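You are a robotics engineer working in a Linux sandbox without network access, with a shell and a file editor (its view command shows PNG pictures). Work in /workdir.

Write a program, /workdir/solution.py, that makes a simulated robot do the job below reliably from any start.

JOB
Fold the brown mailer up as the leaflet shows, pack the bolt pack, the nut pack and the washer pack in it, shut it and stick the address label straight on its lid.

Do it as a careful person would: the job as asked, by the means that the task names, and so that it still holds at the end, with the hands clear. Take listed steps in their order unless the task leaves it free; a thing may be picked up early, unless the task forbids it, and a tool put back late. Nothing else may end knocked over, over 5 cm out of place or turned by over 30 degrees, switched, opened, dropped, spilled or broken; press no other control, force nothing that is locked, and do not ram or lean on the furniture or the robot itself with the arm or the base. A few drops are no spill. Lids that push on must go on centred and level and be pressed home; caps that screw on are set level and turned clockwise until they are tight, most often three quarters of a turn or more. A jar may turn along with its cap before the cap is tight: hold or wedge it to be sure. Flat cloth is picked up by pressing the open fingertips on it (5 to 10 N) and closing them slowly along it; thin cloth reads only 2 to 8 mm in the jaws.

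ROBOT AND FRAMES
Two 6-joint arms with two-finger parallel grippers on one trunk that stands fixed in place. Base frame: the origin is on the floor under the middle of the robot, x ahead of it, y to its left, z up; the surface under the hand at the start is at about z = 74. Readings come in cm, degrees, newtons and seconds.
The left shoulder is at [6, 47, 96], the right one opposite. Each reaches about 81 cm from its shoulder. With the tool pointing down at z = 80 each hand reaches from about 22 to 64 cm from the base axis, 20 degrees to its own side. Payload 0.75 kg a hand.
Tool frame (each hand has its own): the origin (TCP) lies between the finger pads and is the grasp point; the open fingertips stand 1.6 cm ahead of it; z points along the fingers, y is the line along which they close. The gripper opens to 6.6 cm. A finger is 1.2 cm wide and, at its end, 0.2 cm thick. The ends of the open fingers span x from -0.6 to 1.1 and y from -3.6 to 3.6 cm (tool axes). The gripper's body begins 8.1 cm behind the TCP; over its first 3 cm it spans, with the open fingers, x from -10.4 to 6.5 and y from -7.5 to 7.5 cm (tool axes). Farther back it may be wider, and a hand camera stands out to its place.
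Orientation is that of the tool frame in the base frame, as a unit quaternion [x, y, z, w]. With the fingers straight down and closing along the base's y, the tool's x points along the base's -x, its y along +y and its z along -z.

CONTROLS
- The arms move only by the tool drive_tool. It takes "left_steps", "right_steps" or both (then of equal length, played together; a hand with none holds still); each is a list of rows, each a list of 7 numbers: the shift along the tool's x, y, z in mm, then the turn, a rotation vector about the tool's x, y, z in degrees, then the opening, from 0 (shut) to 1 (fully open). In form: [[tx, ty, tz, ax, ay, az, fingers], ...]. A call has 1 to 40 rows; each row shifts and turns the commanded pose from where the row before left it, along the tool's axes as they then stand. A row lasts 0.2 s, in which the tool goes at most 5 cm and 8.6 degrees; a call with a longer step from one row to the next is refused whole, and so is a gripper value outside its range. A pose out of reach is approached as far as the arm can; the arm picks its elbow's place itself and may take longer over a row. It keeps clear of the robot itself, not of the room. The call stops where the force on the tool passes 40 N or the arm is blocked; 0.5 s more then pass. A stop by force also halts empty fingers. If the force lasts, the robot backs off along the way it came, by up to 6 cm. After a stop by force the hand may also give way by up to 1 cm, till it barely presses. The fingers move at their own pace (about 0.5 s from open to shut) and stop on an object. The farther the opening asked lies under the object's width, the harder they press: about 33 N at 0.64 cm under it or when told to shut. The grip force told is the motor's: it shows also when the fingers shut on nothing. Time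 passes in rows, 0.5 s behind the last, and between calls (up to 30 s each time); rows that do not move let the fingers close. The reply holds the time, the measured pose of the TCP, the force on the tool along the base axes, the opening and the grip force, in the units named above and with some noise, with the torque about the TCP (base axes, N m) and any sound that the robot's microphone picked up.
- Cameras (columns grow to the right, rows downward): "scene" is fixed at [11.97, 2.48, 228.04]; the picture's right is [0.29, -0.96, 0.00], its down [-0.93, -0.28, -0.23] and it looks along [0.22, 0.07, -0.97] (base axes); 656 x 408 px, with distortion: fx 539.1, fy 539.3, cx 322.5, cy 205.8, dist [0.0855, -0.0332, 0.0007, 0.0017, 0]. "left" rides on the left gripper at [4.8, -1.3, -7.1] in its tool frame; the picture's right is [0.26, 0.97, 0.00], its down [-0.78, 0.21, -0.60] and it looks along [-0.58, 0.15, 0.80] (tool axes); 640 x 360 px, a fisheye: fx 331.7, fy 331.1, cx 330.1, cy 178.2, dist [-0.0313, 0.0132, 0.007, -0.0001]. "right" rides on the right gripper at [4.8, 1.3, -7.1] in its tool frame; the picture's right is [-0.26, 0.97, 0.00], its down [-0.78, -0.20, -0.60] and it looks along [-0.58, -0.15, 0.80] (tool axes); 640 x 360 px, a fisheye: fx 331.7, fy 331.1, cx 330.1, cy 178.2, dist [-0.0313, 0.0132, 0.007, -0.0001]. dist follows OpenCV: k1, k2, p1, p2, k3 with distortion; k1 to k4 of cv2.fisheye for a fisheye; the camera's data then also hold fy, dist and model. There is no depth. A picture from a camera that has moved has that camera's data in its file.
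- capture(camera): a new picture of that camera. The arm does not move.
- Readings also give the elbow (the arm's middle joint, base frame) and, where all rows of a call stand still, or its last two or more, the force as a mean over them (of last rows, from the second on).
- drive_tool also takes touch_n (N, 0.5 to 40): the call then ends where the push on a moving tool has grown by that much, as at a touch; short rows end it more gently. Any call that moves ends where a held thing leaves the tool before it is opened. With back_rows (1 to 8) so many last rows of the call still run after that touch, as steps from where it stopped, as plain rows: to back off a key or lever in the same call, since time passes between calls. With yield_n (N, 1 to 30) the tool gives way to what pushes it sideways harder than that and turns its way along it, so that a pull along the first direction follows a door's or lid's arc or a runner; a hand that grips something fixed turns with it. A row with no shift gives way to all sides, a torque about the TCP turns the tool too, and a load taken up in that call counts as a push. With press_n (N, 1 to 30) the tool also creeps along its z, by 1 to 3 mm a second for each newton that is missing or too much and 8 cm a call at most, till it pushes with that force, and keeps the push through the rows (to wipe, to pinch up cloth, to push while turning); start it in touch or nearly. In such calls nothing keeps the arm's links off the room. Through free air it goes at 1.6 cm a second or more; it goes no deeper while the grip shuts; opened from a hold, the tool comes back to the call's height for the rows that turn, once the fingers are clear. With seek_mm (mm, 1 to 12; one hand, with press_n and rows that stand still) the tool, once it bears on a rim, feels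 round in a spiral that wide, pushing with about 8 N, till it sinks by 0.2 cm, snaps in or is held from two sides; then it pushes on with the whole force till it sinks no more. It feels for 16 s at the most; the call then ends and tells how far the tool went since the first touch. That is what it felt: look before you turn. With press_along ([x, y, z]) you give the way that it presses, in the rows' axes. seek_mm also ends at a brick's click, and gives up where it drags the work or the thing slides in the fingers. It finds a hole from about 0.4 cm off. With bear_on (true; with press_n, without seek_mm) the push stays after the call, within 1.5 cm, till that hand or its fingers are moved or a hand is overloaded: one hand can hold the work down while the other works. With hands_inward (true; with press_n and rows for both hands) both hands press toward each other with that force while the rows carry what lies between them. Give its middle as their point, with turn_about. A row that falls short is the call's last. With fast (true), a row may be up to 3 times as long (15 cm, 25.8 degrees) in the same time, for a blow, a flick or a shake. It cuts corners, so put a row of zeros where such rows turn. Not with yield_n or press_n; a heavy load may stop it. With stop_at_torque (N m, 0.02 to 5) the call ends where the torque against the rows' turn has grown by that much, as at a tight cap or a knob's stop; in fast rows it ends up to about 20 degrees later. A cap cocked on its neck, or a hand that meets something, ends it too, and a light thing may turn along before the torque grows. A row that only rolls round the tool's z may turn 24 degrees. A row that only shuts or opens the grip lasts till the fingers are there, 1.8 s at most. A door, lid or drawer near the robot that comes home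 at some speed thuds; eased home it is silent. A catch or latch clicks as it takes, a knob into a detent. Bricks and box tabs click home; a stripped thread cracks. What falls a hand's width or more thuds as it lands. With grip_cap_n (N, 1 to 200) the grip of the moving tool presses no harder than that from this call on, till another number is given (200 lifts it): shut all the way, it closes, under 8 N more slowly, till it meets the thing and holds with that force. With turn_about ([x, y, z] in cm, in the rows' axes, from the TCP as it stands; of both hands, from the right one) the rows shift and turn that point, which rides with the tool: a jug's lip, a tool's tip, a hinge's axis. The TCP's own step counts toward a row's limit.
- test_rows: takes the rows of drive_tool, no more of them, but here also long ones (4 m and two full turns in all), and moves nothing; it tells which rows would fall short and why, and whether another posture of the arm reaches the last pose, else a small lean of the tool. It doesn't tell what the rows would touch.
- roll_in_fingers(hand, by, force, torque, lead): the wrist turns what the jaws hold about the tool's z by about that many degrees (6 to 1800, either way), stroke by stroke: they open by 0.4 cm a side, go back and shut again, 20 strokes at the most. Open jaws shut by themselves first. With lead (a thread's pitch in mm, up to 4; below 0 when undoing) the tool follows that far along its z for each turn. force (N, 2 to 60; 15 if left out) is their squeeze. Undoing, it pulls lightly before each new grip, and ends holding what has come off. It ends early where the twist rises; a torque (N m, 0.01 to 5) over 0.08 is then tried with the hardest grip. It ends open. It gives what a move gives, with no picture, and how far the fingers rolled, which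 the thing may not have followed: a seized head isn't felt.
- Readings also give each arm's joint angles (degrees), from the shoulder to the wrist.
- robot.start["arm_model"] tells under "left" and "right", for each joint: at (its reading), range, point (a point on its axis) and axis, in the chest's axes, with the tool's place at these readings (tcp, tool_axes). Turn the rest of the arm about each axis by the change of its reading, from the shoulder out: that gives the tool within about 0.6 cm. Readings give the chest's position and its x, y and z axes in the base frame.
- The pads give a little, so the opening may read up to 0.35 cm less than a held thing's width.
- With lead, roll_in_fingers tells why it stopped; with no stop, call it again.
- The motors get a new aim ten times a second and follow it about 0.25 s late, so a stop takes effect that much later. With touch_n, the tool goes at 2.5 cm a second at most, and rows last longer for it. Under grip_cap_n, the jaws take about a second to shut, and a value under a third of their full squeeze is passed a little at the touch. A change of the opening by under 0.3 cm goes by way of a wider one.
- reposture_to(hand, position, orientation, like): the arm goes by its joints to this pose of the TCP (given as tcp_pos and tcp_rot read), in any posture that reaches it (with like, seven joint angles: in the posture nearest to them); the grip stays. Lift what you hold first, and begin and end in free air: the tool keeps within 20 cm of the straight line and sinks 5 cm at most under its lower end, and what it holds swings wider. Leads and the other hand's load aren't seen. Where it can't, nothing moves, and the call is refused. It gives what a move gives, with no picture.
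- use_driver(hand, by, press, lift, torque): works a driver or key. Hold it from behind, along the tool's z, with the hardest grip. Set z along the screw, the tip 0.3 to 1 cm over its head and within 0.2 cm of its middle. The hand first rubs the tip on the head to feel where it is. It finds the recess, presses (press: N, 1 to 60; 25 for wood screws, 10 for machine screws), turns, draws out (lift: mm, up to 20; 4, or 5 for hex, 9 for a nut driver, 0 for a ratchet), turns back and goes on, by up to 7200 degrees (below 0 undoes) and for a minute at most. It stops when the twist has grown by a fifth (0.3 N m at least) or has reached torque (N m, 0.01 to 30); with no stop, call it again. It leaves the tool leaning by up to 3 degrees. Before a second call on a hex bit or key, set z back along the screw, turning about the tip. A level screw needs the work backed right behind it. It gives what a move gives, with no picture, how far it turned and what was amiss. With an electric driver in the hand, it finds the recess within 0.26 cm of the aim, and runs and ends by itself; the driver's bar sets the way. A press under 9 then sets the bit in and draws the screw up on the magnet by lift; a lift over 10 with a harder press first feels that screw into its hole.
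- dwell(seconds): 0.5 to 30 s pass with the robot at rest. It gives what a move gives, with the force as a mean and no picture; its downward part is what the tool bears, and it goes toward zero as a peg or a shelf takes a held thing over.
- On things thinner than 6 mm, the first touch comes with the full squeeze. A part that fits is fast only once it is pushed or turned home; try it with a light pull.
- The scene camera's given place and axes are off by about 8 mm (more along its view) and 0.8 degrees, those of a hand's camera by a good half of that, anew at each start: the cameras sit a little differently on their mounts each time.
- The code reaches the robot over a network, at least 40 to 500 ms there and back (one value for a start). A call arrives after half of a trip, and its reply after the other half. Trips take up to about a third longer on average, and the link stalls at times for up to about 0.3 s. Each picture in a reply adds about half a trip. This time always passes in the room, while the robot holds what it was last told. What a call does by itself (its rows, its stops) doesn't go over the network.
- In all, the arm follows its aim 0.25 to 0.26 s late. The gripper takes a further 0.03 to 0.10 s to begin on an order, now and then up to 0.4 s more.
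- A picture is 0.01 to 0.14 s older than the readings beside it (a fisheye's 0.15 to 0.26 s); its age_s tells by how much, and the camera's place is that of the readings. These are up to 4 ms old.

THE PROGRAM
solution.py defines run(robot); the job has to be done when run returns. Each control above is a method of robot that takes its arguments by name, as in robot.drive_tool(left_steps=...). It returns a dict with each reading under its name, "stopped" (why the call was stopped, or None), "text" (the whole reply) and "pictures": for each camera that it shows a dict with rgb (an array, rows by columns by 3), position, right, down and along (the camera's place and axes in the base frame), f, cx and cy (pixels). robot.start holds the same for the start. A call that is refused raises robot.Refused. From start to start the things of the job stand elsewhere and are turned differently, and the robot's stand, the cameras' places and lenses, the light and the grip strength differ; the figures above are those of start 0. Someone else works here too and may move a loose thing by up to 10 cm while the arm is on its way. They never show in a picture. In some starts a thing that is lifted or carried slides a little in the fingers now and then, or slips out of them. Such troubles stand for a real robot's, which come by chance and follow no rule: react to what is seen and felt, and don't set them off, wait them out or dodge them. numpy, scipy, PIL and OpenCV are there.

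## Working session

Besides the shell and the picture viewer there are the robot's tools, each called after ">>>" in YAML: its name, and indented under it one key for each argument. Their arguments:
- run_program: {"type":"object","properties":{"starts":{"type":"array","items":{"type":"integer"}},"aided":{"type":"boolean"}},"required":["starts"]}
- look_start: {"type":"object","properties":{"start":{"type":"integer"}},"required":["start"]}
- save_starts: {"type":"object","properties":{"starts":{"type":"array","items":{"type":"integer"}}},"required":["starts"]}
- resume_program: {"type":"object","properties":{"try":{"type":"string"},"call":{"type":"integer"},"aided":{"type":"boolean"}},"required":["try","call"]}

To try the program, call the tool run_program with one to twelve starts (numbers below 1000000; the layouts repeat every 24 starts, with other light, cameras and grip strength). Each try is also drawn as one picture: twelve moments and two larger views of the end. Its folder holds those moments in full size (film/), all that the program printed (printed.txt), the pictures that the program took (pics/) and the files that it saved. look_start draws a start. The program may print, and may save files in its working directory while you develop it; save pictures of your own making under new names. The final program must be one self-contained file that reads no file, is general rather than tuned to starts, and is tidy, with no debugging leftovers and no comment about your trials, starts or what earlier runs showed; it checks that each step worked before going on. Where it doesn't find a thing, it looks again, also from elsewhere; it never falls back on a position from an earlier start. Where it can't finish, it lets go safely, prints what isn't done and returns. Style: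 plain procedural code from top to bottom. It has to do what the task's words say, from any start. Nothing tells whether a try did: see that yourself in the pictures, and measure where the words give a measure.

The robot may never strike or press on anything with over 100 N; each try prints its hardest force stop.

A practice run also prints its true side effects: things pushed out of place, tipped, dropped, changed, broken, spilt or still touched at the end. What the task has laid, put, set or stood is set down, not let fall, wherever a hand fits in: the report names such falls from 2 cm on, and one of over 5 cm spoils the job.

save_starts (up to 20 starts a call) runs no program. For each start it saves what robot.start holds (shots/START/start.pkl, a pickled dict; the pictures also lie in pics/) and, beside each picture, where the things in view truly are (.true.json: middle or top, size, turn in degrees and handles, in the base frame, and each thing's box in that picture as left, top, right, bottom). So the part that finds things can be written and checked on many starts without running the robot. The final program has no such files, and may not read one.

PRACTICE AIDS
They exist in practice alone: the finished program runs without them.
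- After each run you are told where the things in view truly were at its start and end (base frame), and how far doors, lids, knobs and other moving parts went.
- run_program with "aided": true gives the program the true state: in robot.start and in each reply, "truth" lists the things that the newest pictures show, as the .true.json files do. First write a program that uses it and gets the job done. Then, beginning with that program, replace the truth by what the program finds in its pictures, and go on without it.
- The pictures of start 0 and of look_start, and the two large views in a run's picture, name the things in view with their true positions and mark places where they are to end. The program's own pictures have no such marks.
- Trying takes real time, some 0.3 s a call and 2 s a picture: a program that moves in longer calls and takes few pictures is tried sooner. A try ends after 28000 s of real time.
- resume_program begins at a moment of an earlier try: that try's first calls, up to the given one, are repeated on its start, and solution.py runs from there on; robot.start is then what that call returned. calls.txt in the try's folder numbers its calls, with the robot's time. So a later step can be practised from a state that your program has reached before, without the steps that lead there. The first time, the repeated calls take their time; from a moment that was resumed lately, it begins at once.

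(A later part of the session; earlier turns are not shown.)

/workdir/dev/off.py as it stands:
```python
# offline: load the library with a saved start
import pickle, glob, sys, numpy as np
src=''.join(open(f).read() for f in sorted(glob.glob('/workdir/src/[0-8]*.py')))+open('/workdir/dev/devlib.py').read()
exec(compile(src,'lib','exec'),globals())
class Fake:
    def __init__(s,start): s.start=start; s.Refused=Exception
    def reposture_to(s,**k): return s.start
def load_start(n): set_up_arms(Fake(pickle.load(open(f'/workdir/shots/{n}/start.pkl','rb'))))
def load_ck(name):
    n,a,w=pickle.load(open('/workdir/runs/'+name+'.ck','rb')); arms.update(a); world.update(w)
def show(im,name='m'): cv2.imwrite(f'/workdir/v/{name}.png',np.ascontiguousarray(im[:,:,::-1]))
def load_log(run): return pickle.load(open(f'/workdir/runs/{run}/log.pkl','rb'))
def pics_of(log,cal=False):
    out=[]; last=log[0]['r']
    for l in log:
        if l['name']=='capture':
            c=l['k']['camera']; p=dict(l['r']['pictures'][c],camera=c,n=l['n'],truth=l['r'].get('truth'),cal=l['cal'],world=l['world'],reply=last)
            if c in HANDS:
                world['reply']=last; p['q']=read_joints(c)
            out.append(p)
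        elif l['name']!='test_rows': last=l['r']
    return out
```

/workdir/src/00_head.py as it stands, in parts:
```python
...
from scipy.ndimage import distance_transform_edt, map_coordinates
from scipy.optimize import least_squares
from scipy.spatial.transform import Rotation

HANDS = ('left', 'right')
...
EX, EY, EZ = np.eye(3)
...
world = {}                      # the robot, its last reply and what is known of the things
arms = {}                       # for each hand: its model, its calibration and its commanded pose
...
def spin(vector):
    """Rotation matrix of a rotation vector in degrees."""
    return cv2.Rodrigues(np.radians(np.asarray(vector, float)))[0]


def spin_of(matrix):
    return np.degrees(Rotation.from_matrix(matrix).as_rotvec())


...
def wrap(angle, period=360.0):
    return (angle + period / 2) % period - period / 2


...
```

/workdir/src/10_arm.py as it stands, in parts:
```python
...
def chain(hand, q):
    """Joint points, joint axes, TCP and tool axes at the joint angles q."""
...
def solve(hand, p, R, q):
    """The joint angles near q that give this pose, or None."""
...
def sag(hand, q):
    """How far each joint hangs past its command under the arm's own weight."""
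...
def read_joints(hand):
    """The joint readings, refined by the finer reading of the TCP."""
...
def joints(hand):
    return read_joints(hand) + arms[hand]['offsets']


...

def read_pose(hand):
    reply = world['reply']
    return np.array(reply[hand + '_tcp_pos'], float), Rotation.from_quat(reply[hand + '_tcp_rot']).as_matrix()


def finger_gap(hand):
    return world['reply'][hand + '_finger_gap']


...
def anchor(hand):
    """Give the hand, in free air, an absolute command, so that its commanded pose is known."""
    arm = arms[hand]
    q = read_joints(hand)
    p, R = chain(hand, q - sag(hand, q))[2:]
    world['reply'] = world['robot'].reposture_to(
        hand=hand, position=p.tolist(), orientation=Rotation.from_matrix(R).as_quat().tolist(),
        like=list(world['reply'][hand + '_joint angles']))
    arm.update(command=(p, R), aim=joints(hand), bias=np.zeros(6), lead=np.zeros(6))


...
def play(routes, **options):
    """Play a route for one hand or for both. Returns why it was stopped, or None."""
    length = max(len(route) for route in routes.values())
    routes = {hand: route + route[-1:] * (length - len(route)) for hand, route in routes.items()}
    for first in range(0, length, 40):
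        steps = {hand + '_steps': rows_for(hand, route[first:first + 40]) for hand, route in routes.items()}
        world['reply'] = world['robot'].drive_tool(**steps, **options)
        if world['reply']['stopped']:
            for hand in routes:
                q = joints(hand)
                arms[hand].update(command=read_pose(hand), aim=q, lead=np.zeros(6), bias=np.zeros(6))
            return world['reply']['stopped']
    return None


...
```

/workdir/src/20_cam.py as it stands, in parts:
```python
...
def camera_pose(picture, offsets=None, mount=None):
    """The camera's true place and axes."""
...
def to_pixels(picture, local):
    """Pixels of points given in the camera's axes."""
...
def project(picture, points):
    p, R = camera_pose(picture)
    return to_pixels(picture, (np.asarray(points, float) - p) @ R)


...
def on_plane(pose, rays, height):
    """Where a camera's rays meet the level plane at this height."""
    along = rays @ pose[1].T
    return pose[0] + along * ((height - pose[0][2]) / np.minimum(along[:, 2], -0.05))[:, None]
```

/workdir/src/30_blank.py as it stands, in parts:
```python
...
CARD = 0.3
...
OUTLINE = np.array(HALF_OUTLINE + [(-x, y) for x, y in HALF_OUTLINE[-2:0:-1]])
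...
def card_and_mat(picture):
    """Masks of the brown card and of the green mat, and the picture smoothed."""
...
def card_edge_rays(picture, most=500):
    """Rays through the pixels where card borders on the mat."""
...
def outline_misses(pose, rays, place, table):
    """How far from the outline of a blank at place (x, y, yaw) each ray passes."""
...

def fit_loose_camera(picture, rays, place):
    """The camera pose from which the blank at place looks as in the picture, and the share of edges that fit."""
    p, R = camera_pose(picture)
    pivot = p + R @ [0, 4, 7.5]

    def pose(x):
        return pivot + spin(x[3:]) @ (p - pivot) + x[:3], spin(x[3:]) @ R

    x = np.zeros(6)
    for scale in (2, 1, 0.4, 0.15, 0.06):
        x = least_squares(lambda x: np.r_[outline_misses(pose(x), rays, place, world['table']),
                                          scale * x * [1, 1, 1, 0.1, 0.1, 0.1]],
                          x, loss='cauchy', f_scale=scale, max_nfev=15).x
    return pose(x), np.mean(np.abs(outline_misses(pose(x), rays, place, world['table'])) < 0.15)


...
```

```bash
cd /workdir; python3 - <<'E'
s=open('src/00_head.py').read()
s+='''def robust_fit(misses, x, spread, scales, centre=None, weight=1.0):
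    """Gauss-Newton on misses(x), discounting those beyond each scale in turn; x is held near centre by spread."""
    x = np.array(x, float)
    spread = np.asarray(spread, float)
    centre = x.copy() if centre is None else centre
    steps = np.minimum(0.05 * spread, 0.03)
    for scale in scales:
        now = misses(x)
        J = np.column_stack([(misses(x + step * unit_step) - now) / step for step, unit_step in zip(steps, np.eye(len(x)))])
        change = np.zeros(len(x))
        for _ in range(3):
            weights = weight / scale ** 2 / (1 + ((now + J @ change) / scale) ** 2)
            normal = J.T @ (J * weights[:, None]) + np.diag(spread ** -2.0)
            change = -np.linalg.solve(normal, J.T @ (weights * now) + (x - centre) / spread ** 2)
        x += change
    return x


'''
s=s.replace("from scipy.optimize import least_squares\n","")
open('src/00_head.py','w').write(s)
s=open('src/10_arm.py').read()
s=s.replace("""                q = joints(hand)
                arms[hand].update(command=read_pose(hand), aim=q, lead=np.zeros(6), bias=np.zeros(6))
""","""                q = read_joints(hand)
                arms[hand].update(command=chain(hand, q - sag(hand, q))[2:], aim=joints(hand), lead=np.zeros(6), bias=np.zeros(6))
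""")
a=s.index('def read_pose'); b=s.index('def finger_gap'); s=s[:a]+s[b:]
open('src/10_arm.py','w').write(s)
s=open('src/30_blank.py').read()
a=s.index('def fit_loose_camera')
s=s[:a]+'''def from_above(picture, image, corner, size, cell, height):
    """An image of the picture's size as seen from above: rows run along the base's y, columns along its x."""
    x, y = np.meshgrid(corner[0] + cell * np.arange(size[0]), corner[1] + cell * np.arange(size[1]))
    pixels = project(picture, np.stack([x, y, np.full(x.shape, height)], axis=-1)).astype(np.float32)
    return cv2.remap(image, pixels[..., 0], pixels[..., 1], cv2.INTER_LINEAR)


def search_blank(picture, yaws):
    """The place (x, y, yaw) at which the blank's shape best covers the card in the picture, and the area that fits."""
    card, mat, _ = card_and_mat(picture)
    corner, cell, half = np.array([-12.0, -62.0]), 0.5, 58
    votes = from_above(picture, card.astype(np.float32) - 1.5 * mat, corner, (210, 240), cell, world['table'] + CARD)
    best = (0.0, None)
    for yaw in yaws:
        shape = np.zeros((2 * half + 1, 2 * half + 1), np.uint8)
        cv2.fillPoly(shape, [np.round((OUTLINE @ spin(yaw * EZ)[:2, :2].T / cell + half) * 16).astype(np.int32)], 1, cv2.LINE_8, 4)
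        rim = cv2.dilate(shape, np.ones((7, 7), np.uint8)) - shape
        score = cv2.matchTemplate(votes.astype(np.float32), shape.astype(np.float32) - 0.6 * rim.astype(np.float32), cv2.TM_CCORR)
        _, top, _, where = cv2.minMaxLoc(score)
        if top * cell ** 2 > best[0]:
            best = (top * cell ** 2, np.r_[corner + cell * (np.array(where) + half), yaw])
    return best[1], best[0]


def camera_over_blank(picture, rays, yaw):
    """The camera's pose in the mailer's frame that explains the edges, and the share of them that fit."""
    place = search_blank(picture, yaw + np.arange(-12, 13, 4))[0] if len(rays) > 60 else None
    if place is None:
        return None, 0.0
    p, R = camera_pose(picture)
    target = on_plane((p, R), rays, world['table']).mean(axis=0)

    def pose(x):
        return target + spin(x[3:]) @ (p - target) + x[:3], spin(x[3:]) @ R

    def misses(x):
        return outline_misses(pose(x), rays, place, world['table'])

    x = robust_fit(misses, np.zeros(6), [1, 1, 1, 4, 4, 4], [1, 1, 0.6, 0.6, 0.4, 0.3, 0.2, 0.1, 0.1, 0.07], weight=0.1)
    back = spin(-place[2] * EZ)
    return (back @ (pose(x)[0] - [place[0], place[1], 0]), back @ pose(x)[1]), np.mean(np.abs(misses(x)) < 0.15)


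def calibrate(pictures, place):
    """Fit the joints' offsets, the hand cameras' mounts and the blank's place to pictures of the flat blank.

    Returns the place and, for each picture, the share of its edges that fit."""
    rays = [card_edge_rays(picture, 300) for picture in pictures]
    seen = [camera_over_blank(picture, r, place[2]) for picture, r in zip(pictures, rays)]
    used = [k for k, (_, share) in enumerate(seen) if share > 0.7]
    if not used:
        return place, np.zeros(len(pictures))
    spread = np.r_[np.tile([2, 0.8, 0.8, 4, 2, 4, 0.4, 0.4, 0.4, 0.4, 0.4, 0.4], 2), 50, 50, 50, 0.03]

    def pose(x, k):
        first = 12 * HANDS.index(pictures[k]['camera'])
        return camera_pose(pictures[k], x[first:first + 6], x[first + 6:first + 12])

    def pose_misses(x, k):
        (p, R), (seen_p, seen_R), turn = pose(x, k), seen[k][0], spin((place[2] + x[26]) * EZ)
        return np.r_[p - turn @ seen_p - [place[0] + x[24], place[1] + x[25], x[27]], 0.3 * spin_of(R @ (turn @ seen_R).T)]

    def edge_misses(x, k):
        return outline_misses(pose(x, k), rays[k], place + x[24:27], world['table'] + x[27])

    x = robust_fit(lambda x: np.concatenate([pose_misses(x, k) for k in used]), np.zeros(28), spread, [2, 0.6, 0.3, 0.15])
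    x = robust_fit(lambda x: np.concatenate([edge_misses(x, k) for k in used]), x, spread, [0.15, 0.1, 0.07],
                   centre=np.zeros(28), weight=0.03)
    shares = np.array([np.mean(np.abs(edge_misses(x, k)) < 0.15) if k in used else 0.0 for k in range(len(pictures))])
    for k, hand in enumerate(HANDS):
        arm = arms[hand]
        arm['aim'] = arm['aim'] + x[12 * k:12 * k + 6] - arm['offsets']
        arm.update(offsets=x[12 * k:12 * k + 6], mount=x[12 * k + 6:12 * k + 12])
    world['table'] += x[27]
    return place + x[24:27], shares


'''
open('src/30_blank.py','w').write(s)
E
cd dev; python3 - <<'E'
exec(open('off.py').read())
load_start(20); log=load_log('007_start20'); pics=pics_of(log)[:10]
for p in pics:
    r=card_edge_rays(p,300); (pp,R),sh=camera_over_blank(p,r,-87)
    print(p['camera'],len(r),sh)
t=time.time(); print(calibrate(pics,np.array([42.9,-2.7,-85])),world['table'],time.time()-t)
for h in HANDS: print(arms[h]['offsets'],arms[h]['mount'])
for s in range(24):
    load_start(s); st=pickle.load(open(f'/workdir/shots/{s}/start.pkl','rb')); p=dict(st['pictures']['scene'],camera='scene')
    tr=json.load(open(f'/workdir/shots/{s}/pics/000_scene.true.json')) if (json:=__import__('json')) else 0
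    m=[t for t in tr['things'] if t['name']=='brown mailer'][0]
    pl,sc=search_blank(p,np.arange(-180,180,4)); print(s,pl[:2]-m['centre'][:2],wrap(pl[2]-m['yaw']),round(sc),end=' | ')
E
```

```text
left 249 1.0
left 281 0.199288256227758
left 297 0.3400673400673401
left 262 0.7595419847328244
left 274 0.072992700729927
right 243 1.0
right 262 0.41603053435114506
right 256 0.46484375
right 296 0.34121621621621623
right 284 0.971830985915493
(array([ 41.82,  -0.87, -89.49]), array([1.  , 0.  , 0.  , 0.76, 0.  , 1.  , 0.  , 0.  , 0.  , 0.96])) 74.00032879093622 1.2070322036743164
[ 1.23  0.17 -0.19 -2.99 -2.63  0.93] [ 0.12 -0.36 -0.21  0.28  0.12  0.06]
[-0.34 -0.14 -0.24 -0.59 -0.38  1.47] [ 0.05  0.37  0.16  0.01 -0.03 -0.01]
0 [-2.5  1.2] -2.0 962 | 1 [1.  0.3] 0.0 915 | 2 [-2.8 -1.1] 1.0 921 | 3 [-0.8 -1.1] -1.0 952 | 4 [ 1.2 -0.2] -2.0 741 | 5 [ 1.5 -0.6] 0.0 859 | 6 [-0.5 -1.3] 0.0 679 | 7 [ 0.9 -0.6] 3.0 839 | 8 [-1.2 -1. ] -1.0 968 | 9 [-0.3 -0.1] -1.0 834 | 10 [ 0.5 -1.3] 0.0 926 | 11 [-1.6  2.3] -2.0 771 | 12 [ 1.2 -1.2] -1.0 944 | 13 [-0.1 -0.3] 1.0 483 | 14 [ 1.1 -1.9] 1.0 755 | 15 [ 1.3 -0.8] 0.0 891 | 16 [1.6 0.6] 2.0 693 | 17 [-0.2  0.2] -1.0 895 | 18 [ 0.7 -0.9] -2.0 868 | 19 [-0.4 -0.8] 2.0 959 | 20 [1.1 2.7] 0.0 779 | 21 [0.1 0.3] -1.0 942 | 22 [-0.4 -1.1] 1.0 916 | 23 [-2.3 -0.5] 2.0 935 | 
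```

```bash
cd /workdir/dev; python3 - <<'E'
exec(open('off.py').read())
load_start(20); log=load_log('007_start20'); pics=pics_of(log)[:10]
ims=[]
for k in (1,2,4,6):
    p=pics[k]; im=p['rgb'].copy(); r=card_edge_rays(p,900)
    for u,v in to_pixels(p,r): cv2.circle(im,(int(u),int(v)),1,(255,0,0),-1)
    pl,sc=search_blank(p,-87+np.arange(-12,13,4)); print(pl,sc)
    P=np.c_[OUTLINE,0*OUTLINE[:,0]]@spin(pl[2]*EZ).T+[pl[0],pl[1],74.3]
    cv2.polylines(im,[np.int32(project(p,P))],True,(0,0,255),1); ims.append(im)
show(np.vstack([np.hstack(ims[:2]),np.hstack(ims[2:])]))
E
```

```text
[ 36.5   1.  -79. ] 494.7315673828125
[ 41.5   1.  -87. ] 681.3960571289062
[ 42.5  -7.5 -79. ] 782.9567260742188
[ 40.  -3. -87.] 659.667236328125
```

View /workdir/v/m.png

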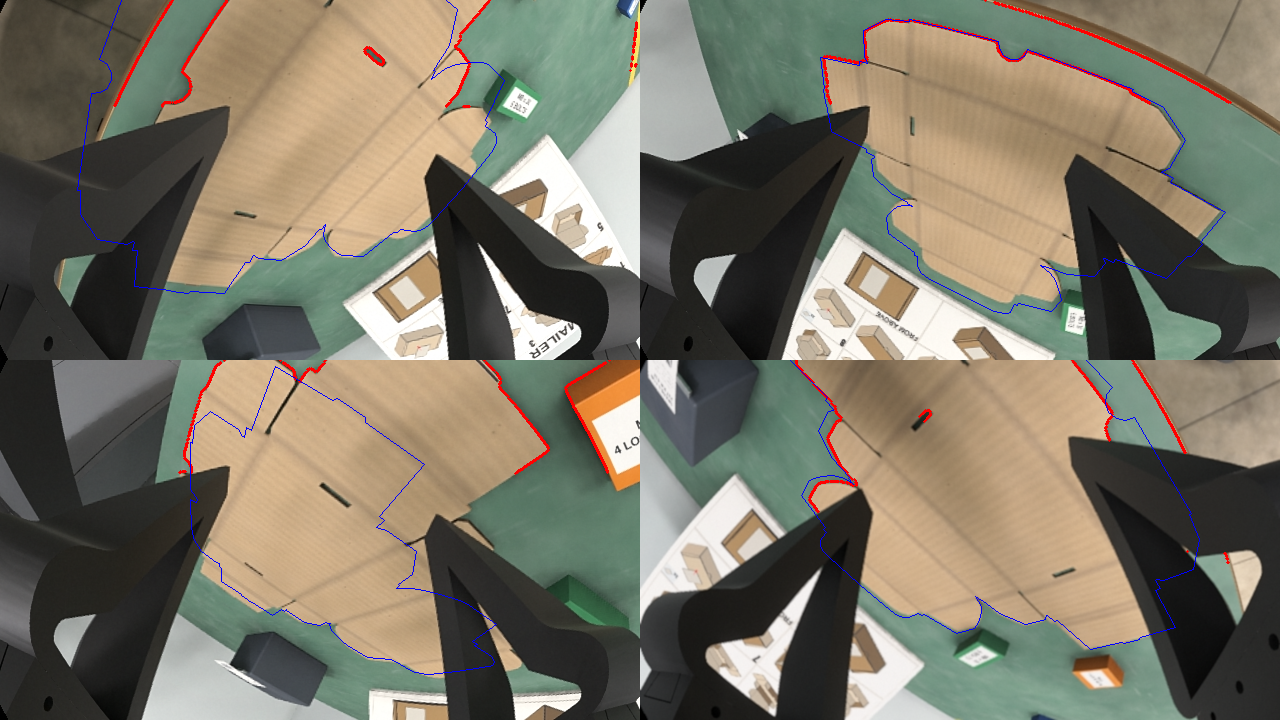

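```bash
cd /workdir; ls; ls src dev runs; cat src/00_head.py src/10_arm.py
```

```text
dev
mk.sh
pics
runs
shots
solution.py
src
start0
v
dev:
a1.pkl
a1.py
a2.py
a3.py
cam.py
common.py
devlib.py
e1.py
e2.py
e3.py
e4.py
e5.py
e6.py
flat.py
kin.py
lib0.py
mont.py
off.py

runs:
003_start9
004_start33
004_start9
005_start9
006_start13
006_start20
006_start44
007_start20

src:
00_head.py
10_arm.py
20_cam.py
30_blank.py
"""Fold the brown mailer, pack the three packs, shut it and label it.

Lengths are in cm and angles in degrees. The mailer's frame has its origin on the table under the middle
of the mailer's floor, X to the mailer's right, Y toward its lid and Z up.
"""
import cv2
import numpy as np
from scipy.ndimage import distance_transform_edt, map_coordinates
from scipy.spatial.transform import Rotation

HANDS = ('left', 'right')
JOINTS = [0, 1, 3, 4, 5, 6]
EX, EY, EZ = np.eye(3)
FULL_GAP = 6.6
TIP = 1.6                       # fingertips ahead of the TCP
TIP_X = 0.25                    # middle of a fingertip along the tool's x
FRICTION = np.array([0.14, 0.62, 0.34, 0.06, 0.04, 0.22])     # dead band of each joint
SAG = np.array([0.0, 0.17, 0.155, 1.2, 0.4, 0.0])             # of each joint per N m of the arm's weight

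world = {}                      # the robot, its last reply and what is known of the things
arms = {}                       # for each hand: its model, its calibration and its commanded pose


class GiveUp(Exception):
    """A step could not be done."""


# ---------------------------------------------------------------- geometry

def unit(v):
    v = np.asarray(v, float)
    return v / np.linalg.norm(v)


def spin(vector):
    """Rotation matrix of a rotation vector in degrees."""
    return cv2.Rodrigues(np.radians(np.asarray(vector, float)))[0]


def spin_of(matrix):
    return np.degrees(Rotation.from_matrix(matrix).as_rotvec())


def frame(z, y):
    """Axes with this z and with y as near as may be to the one given."""
    z = unit(z)
    y = unit(y - z * (np.asarray(y, float) @ z))
    return np.column_stack([np.cross(y, z), y, z])


def wrap(angle, period=360.0):
    return (angle + period / 2) % period - period / 2


def sind(angle):
    return np.sin(np.radians(angle))


def cosd(angle):
    return np.cos(np.radians(angle))


def robust_fit(misses, x, spread, scales, centre=None, weight=1.0):
    """Gauss-Newton on misses(x), discounting those beyond each scale in turn; x is held near centre by spread."""
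    x = np.array(x, float)
    spread = np.asarray(spread, float)
    centre = x.copy() if centre is None else centre
    steps = np.minimum(0.05 * spread, 0.03)
    for scale in scales:
        now = misses(x)
        J = np.column_stack([(misses(x + step * unit_step) - now) / step for step, unit_step in zip(steps, np.eye(len(x)))])
        change = np.zeros(len(x))
        for _ in range(3):
            weights = weight / scale ** 2 / (1 + ((now + J @ change) / scale) ** 2)
            normal = J.T @ (J * weights[:, None]) + np.diag(spread ** -2.0)
            change = -np.linalg.solve(normal, J.T @ (weights * now) + (x - centre) / spread ** 2)
        x += change
    return x


# ---------------------------------------------------------------- arms

def chain(hand, q):
    """Joint points, joint axes, TCP and tool axes at the joint angles q."""
    arm = arms[hand]
    turn, shift = np.eye(3), np.zeros(3)
    points, axes = [], []
    for point, axis, angle in zip(arm['points'], arm['axes'], q - arm['at']):
        points.append(turn @ point + shift)
        axes.append(turn @ axis)
        step = spin(axis * angle)
        shift = turn @ (point - step @ point) + shift
        turn = turn @ step
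    return np.array(points), np.array(axes), turn @ arm['tcp'] + shift, turn @ arm['tool']


def solve(hand, p, R, q):
    """The joint angles near q that give this pose, or None."""
    q = np.array(q, float)
    for _ in range(60):
        points, axes, now_p, now_R = chain(hand, q)
        error = np.r_[p - now_p, 20 * np.radians(spin_of(R @ now_R.T))]
        if np.linalg.norm(error) < 0.003:
            limits = arms[hand]['limits']
            read = q - arms[hand]['offsets']
            inside = np.all(read > limits[:, 0] + 2) and np.all(read < limits[:, 1] - 2)
            return q if inside and read[2] > 24 else None
        J = np.vstack([np.cross(axes, now_p - points).T, 20 * axes.T])
        step = np.degrees(np.linalg.solve(J.T @ J + 0.05 * np.eye(6), J.T @ error))
        q += step * min(1.0, 20 / (np.abs(step).max() + 1e-9))
    return None


def sag(hand, q):
    """How far each joint hangs past its command under the arm's own weight."""
    points, axes, p, R = chain(hand, q)
    masses = ((0.4 * points[1] + 0.6 * points[2], 0.8, 2), (0.5 * (points[2] + points[4]), 0.75, 3),
              (0.6 * points[4] + 0.4 * p - 1.2 * R[:, 0], 0.75, 6))
    torque = np.zeros(6)
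    for centre, mass, count in masses:
        torque[:count] += np.sum(np.cross(centre - points[:count], -0.098 * mass * EZ) * axes[:count], axis=1)
    return SAG * torque


def read_joints(hand):
    """The joint readings, refined by the finer reading of the TCP."""
    reply = world['reply']
    q = np.array(reply[hand + '_joint angles'], float)[JOINTS]
    points, axes, p, _ = chain(hand, q)
    J = np.radians(np.cross(axes, p - points).T)
    return q + J.T @ np.linalg.solve(J @ J.T + 0.01 * np.eye(3), np.array(reply[hand + '_tcp_pos']) - p)


def joints(hand):
    return read_joints(hand) + arms[hand]['offsets']


def tool_pose(hand):
    """Where the tool truly is."""
    return chain(hand, joints(hand))[2:]


def finger_gap(hand):
    return world['reply'][hand + '_finger_gap']


def set_up_arms(robot):
    world.clear()
    world.update(robot=robot, reply=robot.start, table=74.0)
    chest = np.array(robot.start['chest position'], float)
    chest_axes = np.array(robot.start['chest axes'], float)
    for hand in HANDS:
        model = robot.start['arm_model'][hand]
        axes = np.array(model['axis'], float)[JOINTS] @ chest_axes
        arms[hand] = dict(points=np.array(model['point'], float)[JOINTS] @ chest_axes + chest,
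                          axes=axes / np.linalg.norm(axes, axis=1, keepdims=True),
                          at=np.array(model['at'], float)[JOINTS], limits=np.array(model['range'], float)[JOINTS],
                          tcp=np.array(model['tcp'], float) @ chest_axes + chest,
                          tool=Rotation.from_matrix((np.array(model['tool_axes']) @ chest_axes).T).as_matrix(),
                          offsets=np.zeros(6), mount=np.zeros(6), bias=np.zeros(6), lead=np.zeros(6), opening=1.0)
        arms[hand]['aim'] = read_joints(hand)
    for hand in HANDS:
        anchor(hand)


def anchor(hand):
    """Give the hand, in free air, an absolute command, so that its commanded pose is known."""
    arm = arms[hand]
    q = read_joints(hand)
    p, R = chain(hand, q - sag(hand, q))[2:]
    world['reply'] = world['robot'].reposture_to(
        hand=hand, position=p.tolist(), orientation=Rotation.from_matrix(R).as_quat().tolist(),
        like=list(world['reply'][hand + '_joint angles']))
    arm.update(command=(p, R), aim=joints(hand), bias=np.zeros(6), lead=np.zeros(6))


def rows_for(hand, route):
    """Rows that take the hand through these (true joint angles, opening), allowing for sag and friction."""
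    arm = arms[hand]
    rows = []
    for q, opening in route:
        change = q - arm['aim']
        arm['lead'] = np.clip(arm['lead'] + 12 * change * FRICTION, -FRICTION, FRICTION)
        goal_p, goal_R = chain(hand, q - arm['offsets'] + arm['lead'] + arm['bias'] - sag(hand, q))[2:]
        p, R = arm['command']
        shift, turn = R.T @ (goal_p - p), spin_of(R.T @ goal_R)
        shift *= min(1.0, 4.9 / (np.linalg.norm(shift) + 1e-9))
        turn *= min(1.0, 8.4 / (np.linalg.norm(turn) + 1e-9))
        rows.append([*(10 * shift).tolist(), *turn.tolist(), float(np.clip(opening, 0, 1))])
        arm.update(command=(p + R @ shift, R @ spin(turn)), aim=q, opening=opening)
    return rows


def play(routes, **options):
    """Play a route for one hand or for both. Returns why it was stopped, or None."""
    length = max(len(route) for route in routes.values())
    routes = {hand: route + route[-1:] * (length - len(route)) for hand, route in routes.items()}
    for first in range(0, length, 40):
        steps = {hand + '_steps': rows_for(hand, route[first:first + 40]) for hand, route in routes.items()}
        world['reply'] = world['robot'].drive_tool(**steps, **options)
        if world['reply']['stopped']:
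            for hand in routes:
                q = read_joints(hand)
                arms[hand].update(command=chain(hand, q - sag(hand, q))[2:], aim=joints(hand), lead=np.zeros(6), bias=np.zeros(6))
            return world['reply']['stopped']
    return None


def plan(hand, poses, speed=12.0, turn_speed=35.0, start=None):
    """A route along straight lines through the poses (TCP, axes, gap or None), at cm/s and degrees/s."""
    q, opening = start or (arms[hand]['aim'], arms[hand]['opening'])
    route = []
    for goal_p, goal_R, gap in poses:
        p, R = chain(hand, q)[2:]
        turn = spin_of(R.T @ goal_R)
        first_opening, goal_opening = opening, opening if gap is None else gap / FULL_GAP
        count = int(np.ceil(max(np.linalg.norm(goal_p - p) / speed, np.linalg.norm(turn) / turn_speed, 0.1) / 0.2 - 0.01))
        for k in np.arange(1, count + 1) / count:
            last, q = q, solve(hand, p + k * (goal_p - p), R @ spin(k * turn), q)
            if q is None or np.abs(q - last).max() > 45:
                raise GiveUp('the %s hand cannot reach %s' % (hand, np.round(goal_p, 1)))
            opening = first_opening + k * (goal_opening - first_opening)
            route.append((q, opening))
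    return route


def swing_route(hand, q, gap=None):
    """A route straight through the joints' angles to q."""
    arm = arms[hand]
    opening = arm['opening'] if gap is None else gap / FULL_GAP
    shares = np.linspace(0, 1, 13)
    poses = [chain(hand, arm['aim'] + k * (q - arm['aim']))[2:] for k in shares]
    need = max(max(np.linalg.norm(b[0] - a[0]) / 3.8, np.linalg.norm(spin_of(a[1].T @ b[1])) / 7.4)
               for a, b in zip(poses, poses[1:]))
    count = max(2, int(np.ceil(12 * need)))
    return [(arm['aim'] + k / count * (q - arm['aim']), opening) for k in range(1, count + 1)]


def move(hand, poses, speed=12.0, turn_speed=35.0, **options):
    return play({hand: plan(hand, poses, speed, turn_speed)}, **options)


def lag(hand):
    """How far the TCP lies from where it was sent."""
    return tool_pose(hand)[0] - chain(hand, arms[hand]['aim'])[2]


def settle(hand, tolerance=0.12, tries=3):
    """In free air, trim the command until the hand stands where it was sent."""
    arm = arms[hand]
    for _ in range(tries):
        if np.linalg.norm(lag(hand)) < tolerance:
            return
        error = arm['aim'] - joints(hand)
        lead = np.clip(arm['lead'] + 12 * error * FRICTION, -FRICTION, FRICTION)
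        arm['bias'] = np.clip(arm['bias'] + np.where(lead * arm['lead'] > 0, 0.8, 0.4) * error, -2, 2)
        arm['lead'] = lead
        play({hand: [(arm['aim'], arm['opening'])] * 2})
```

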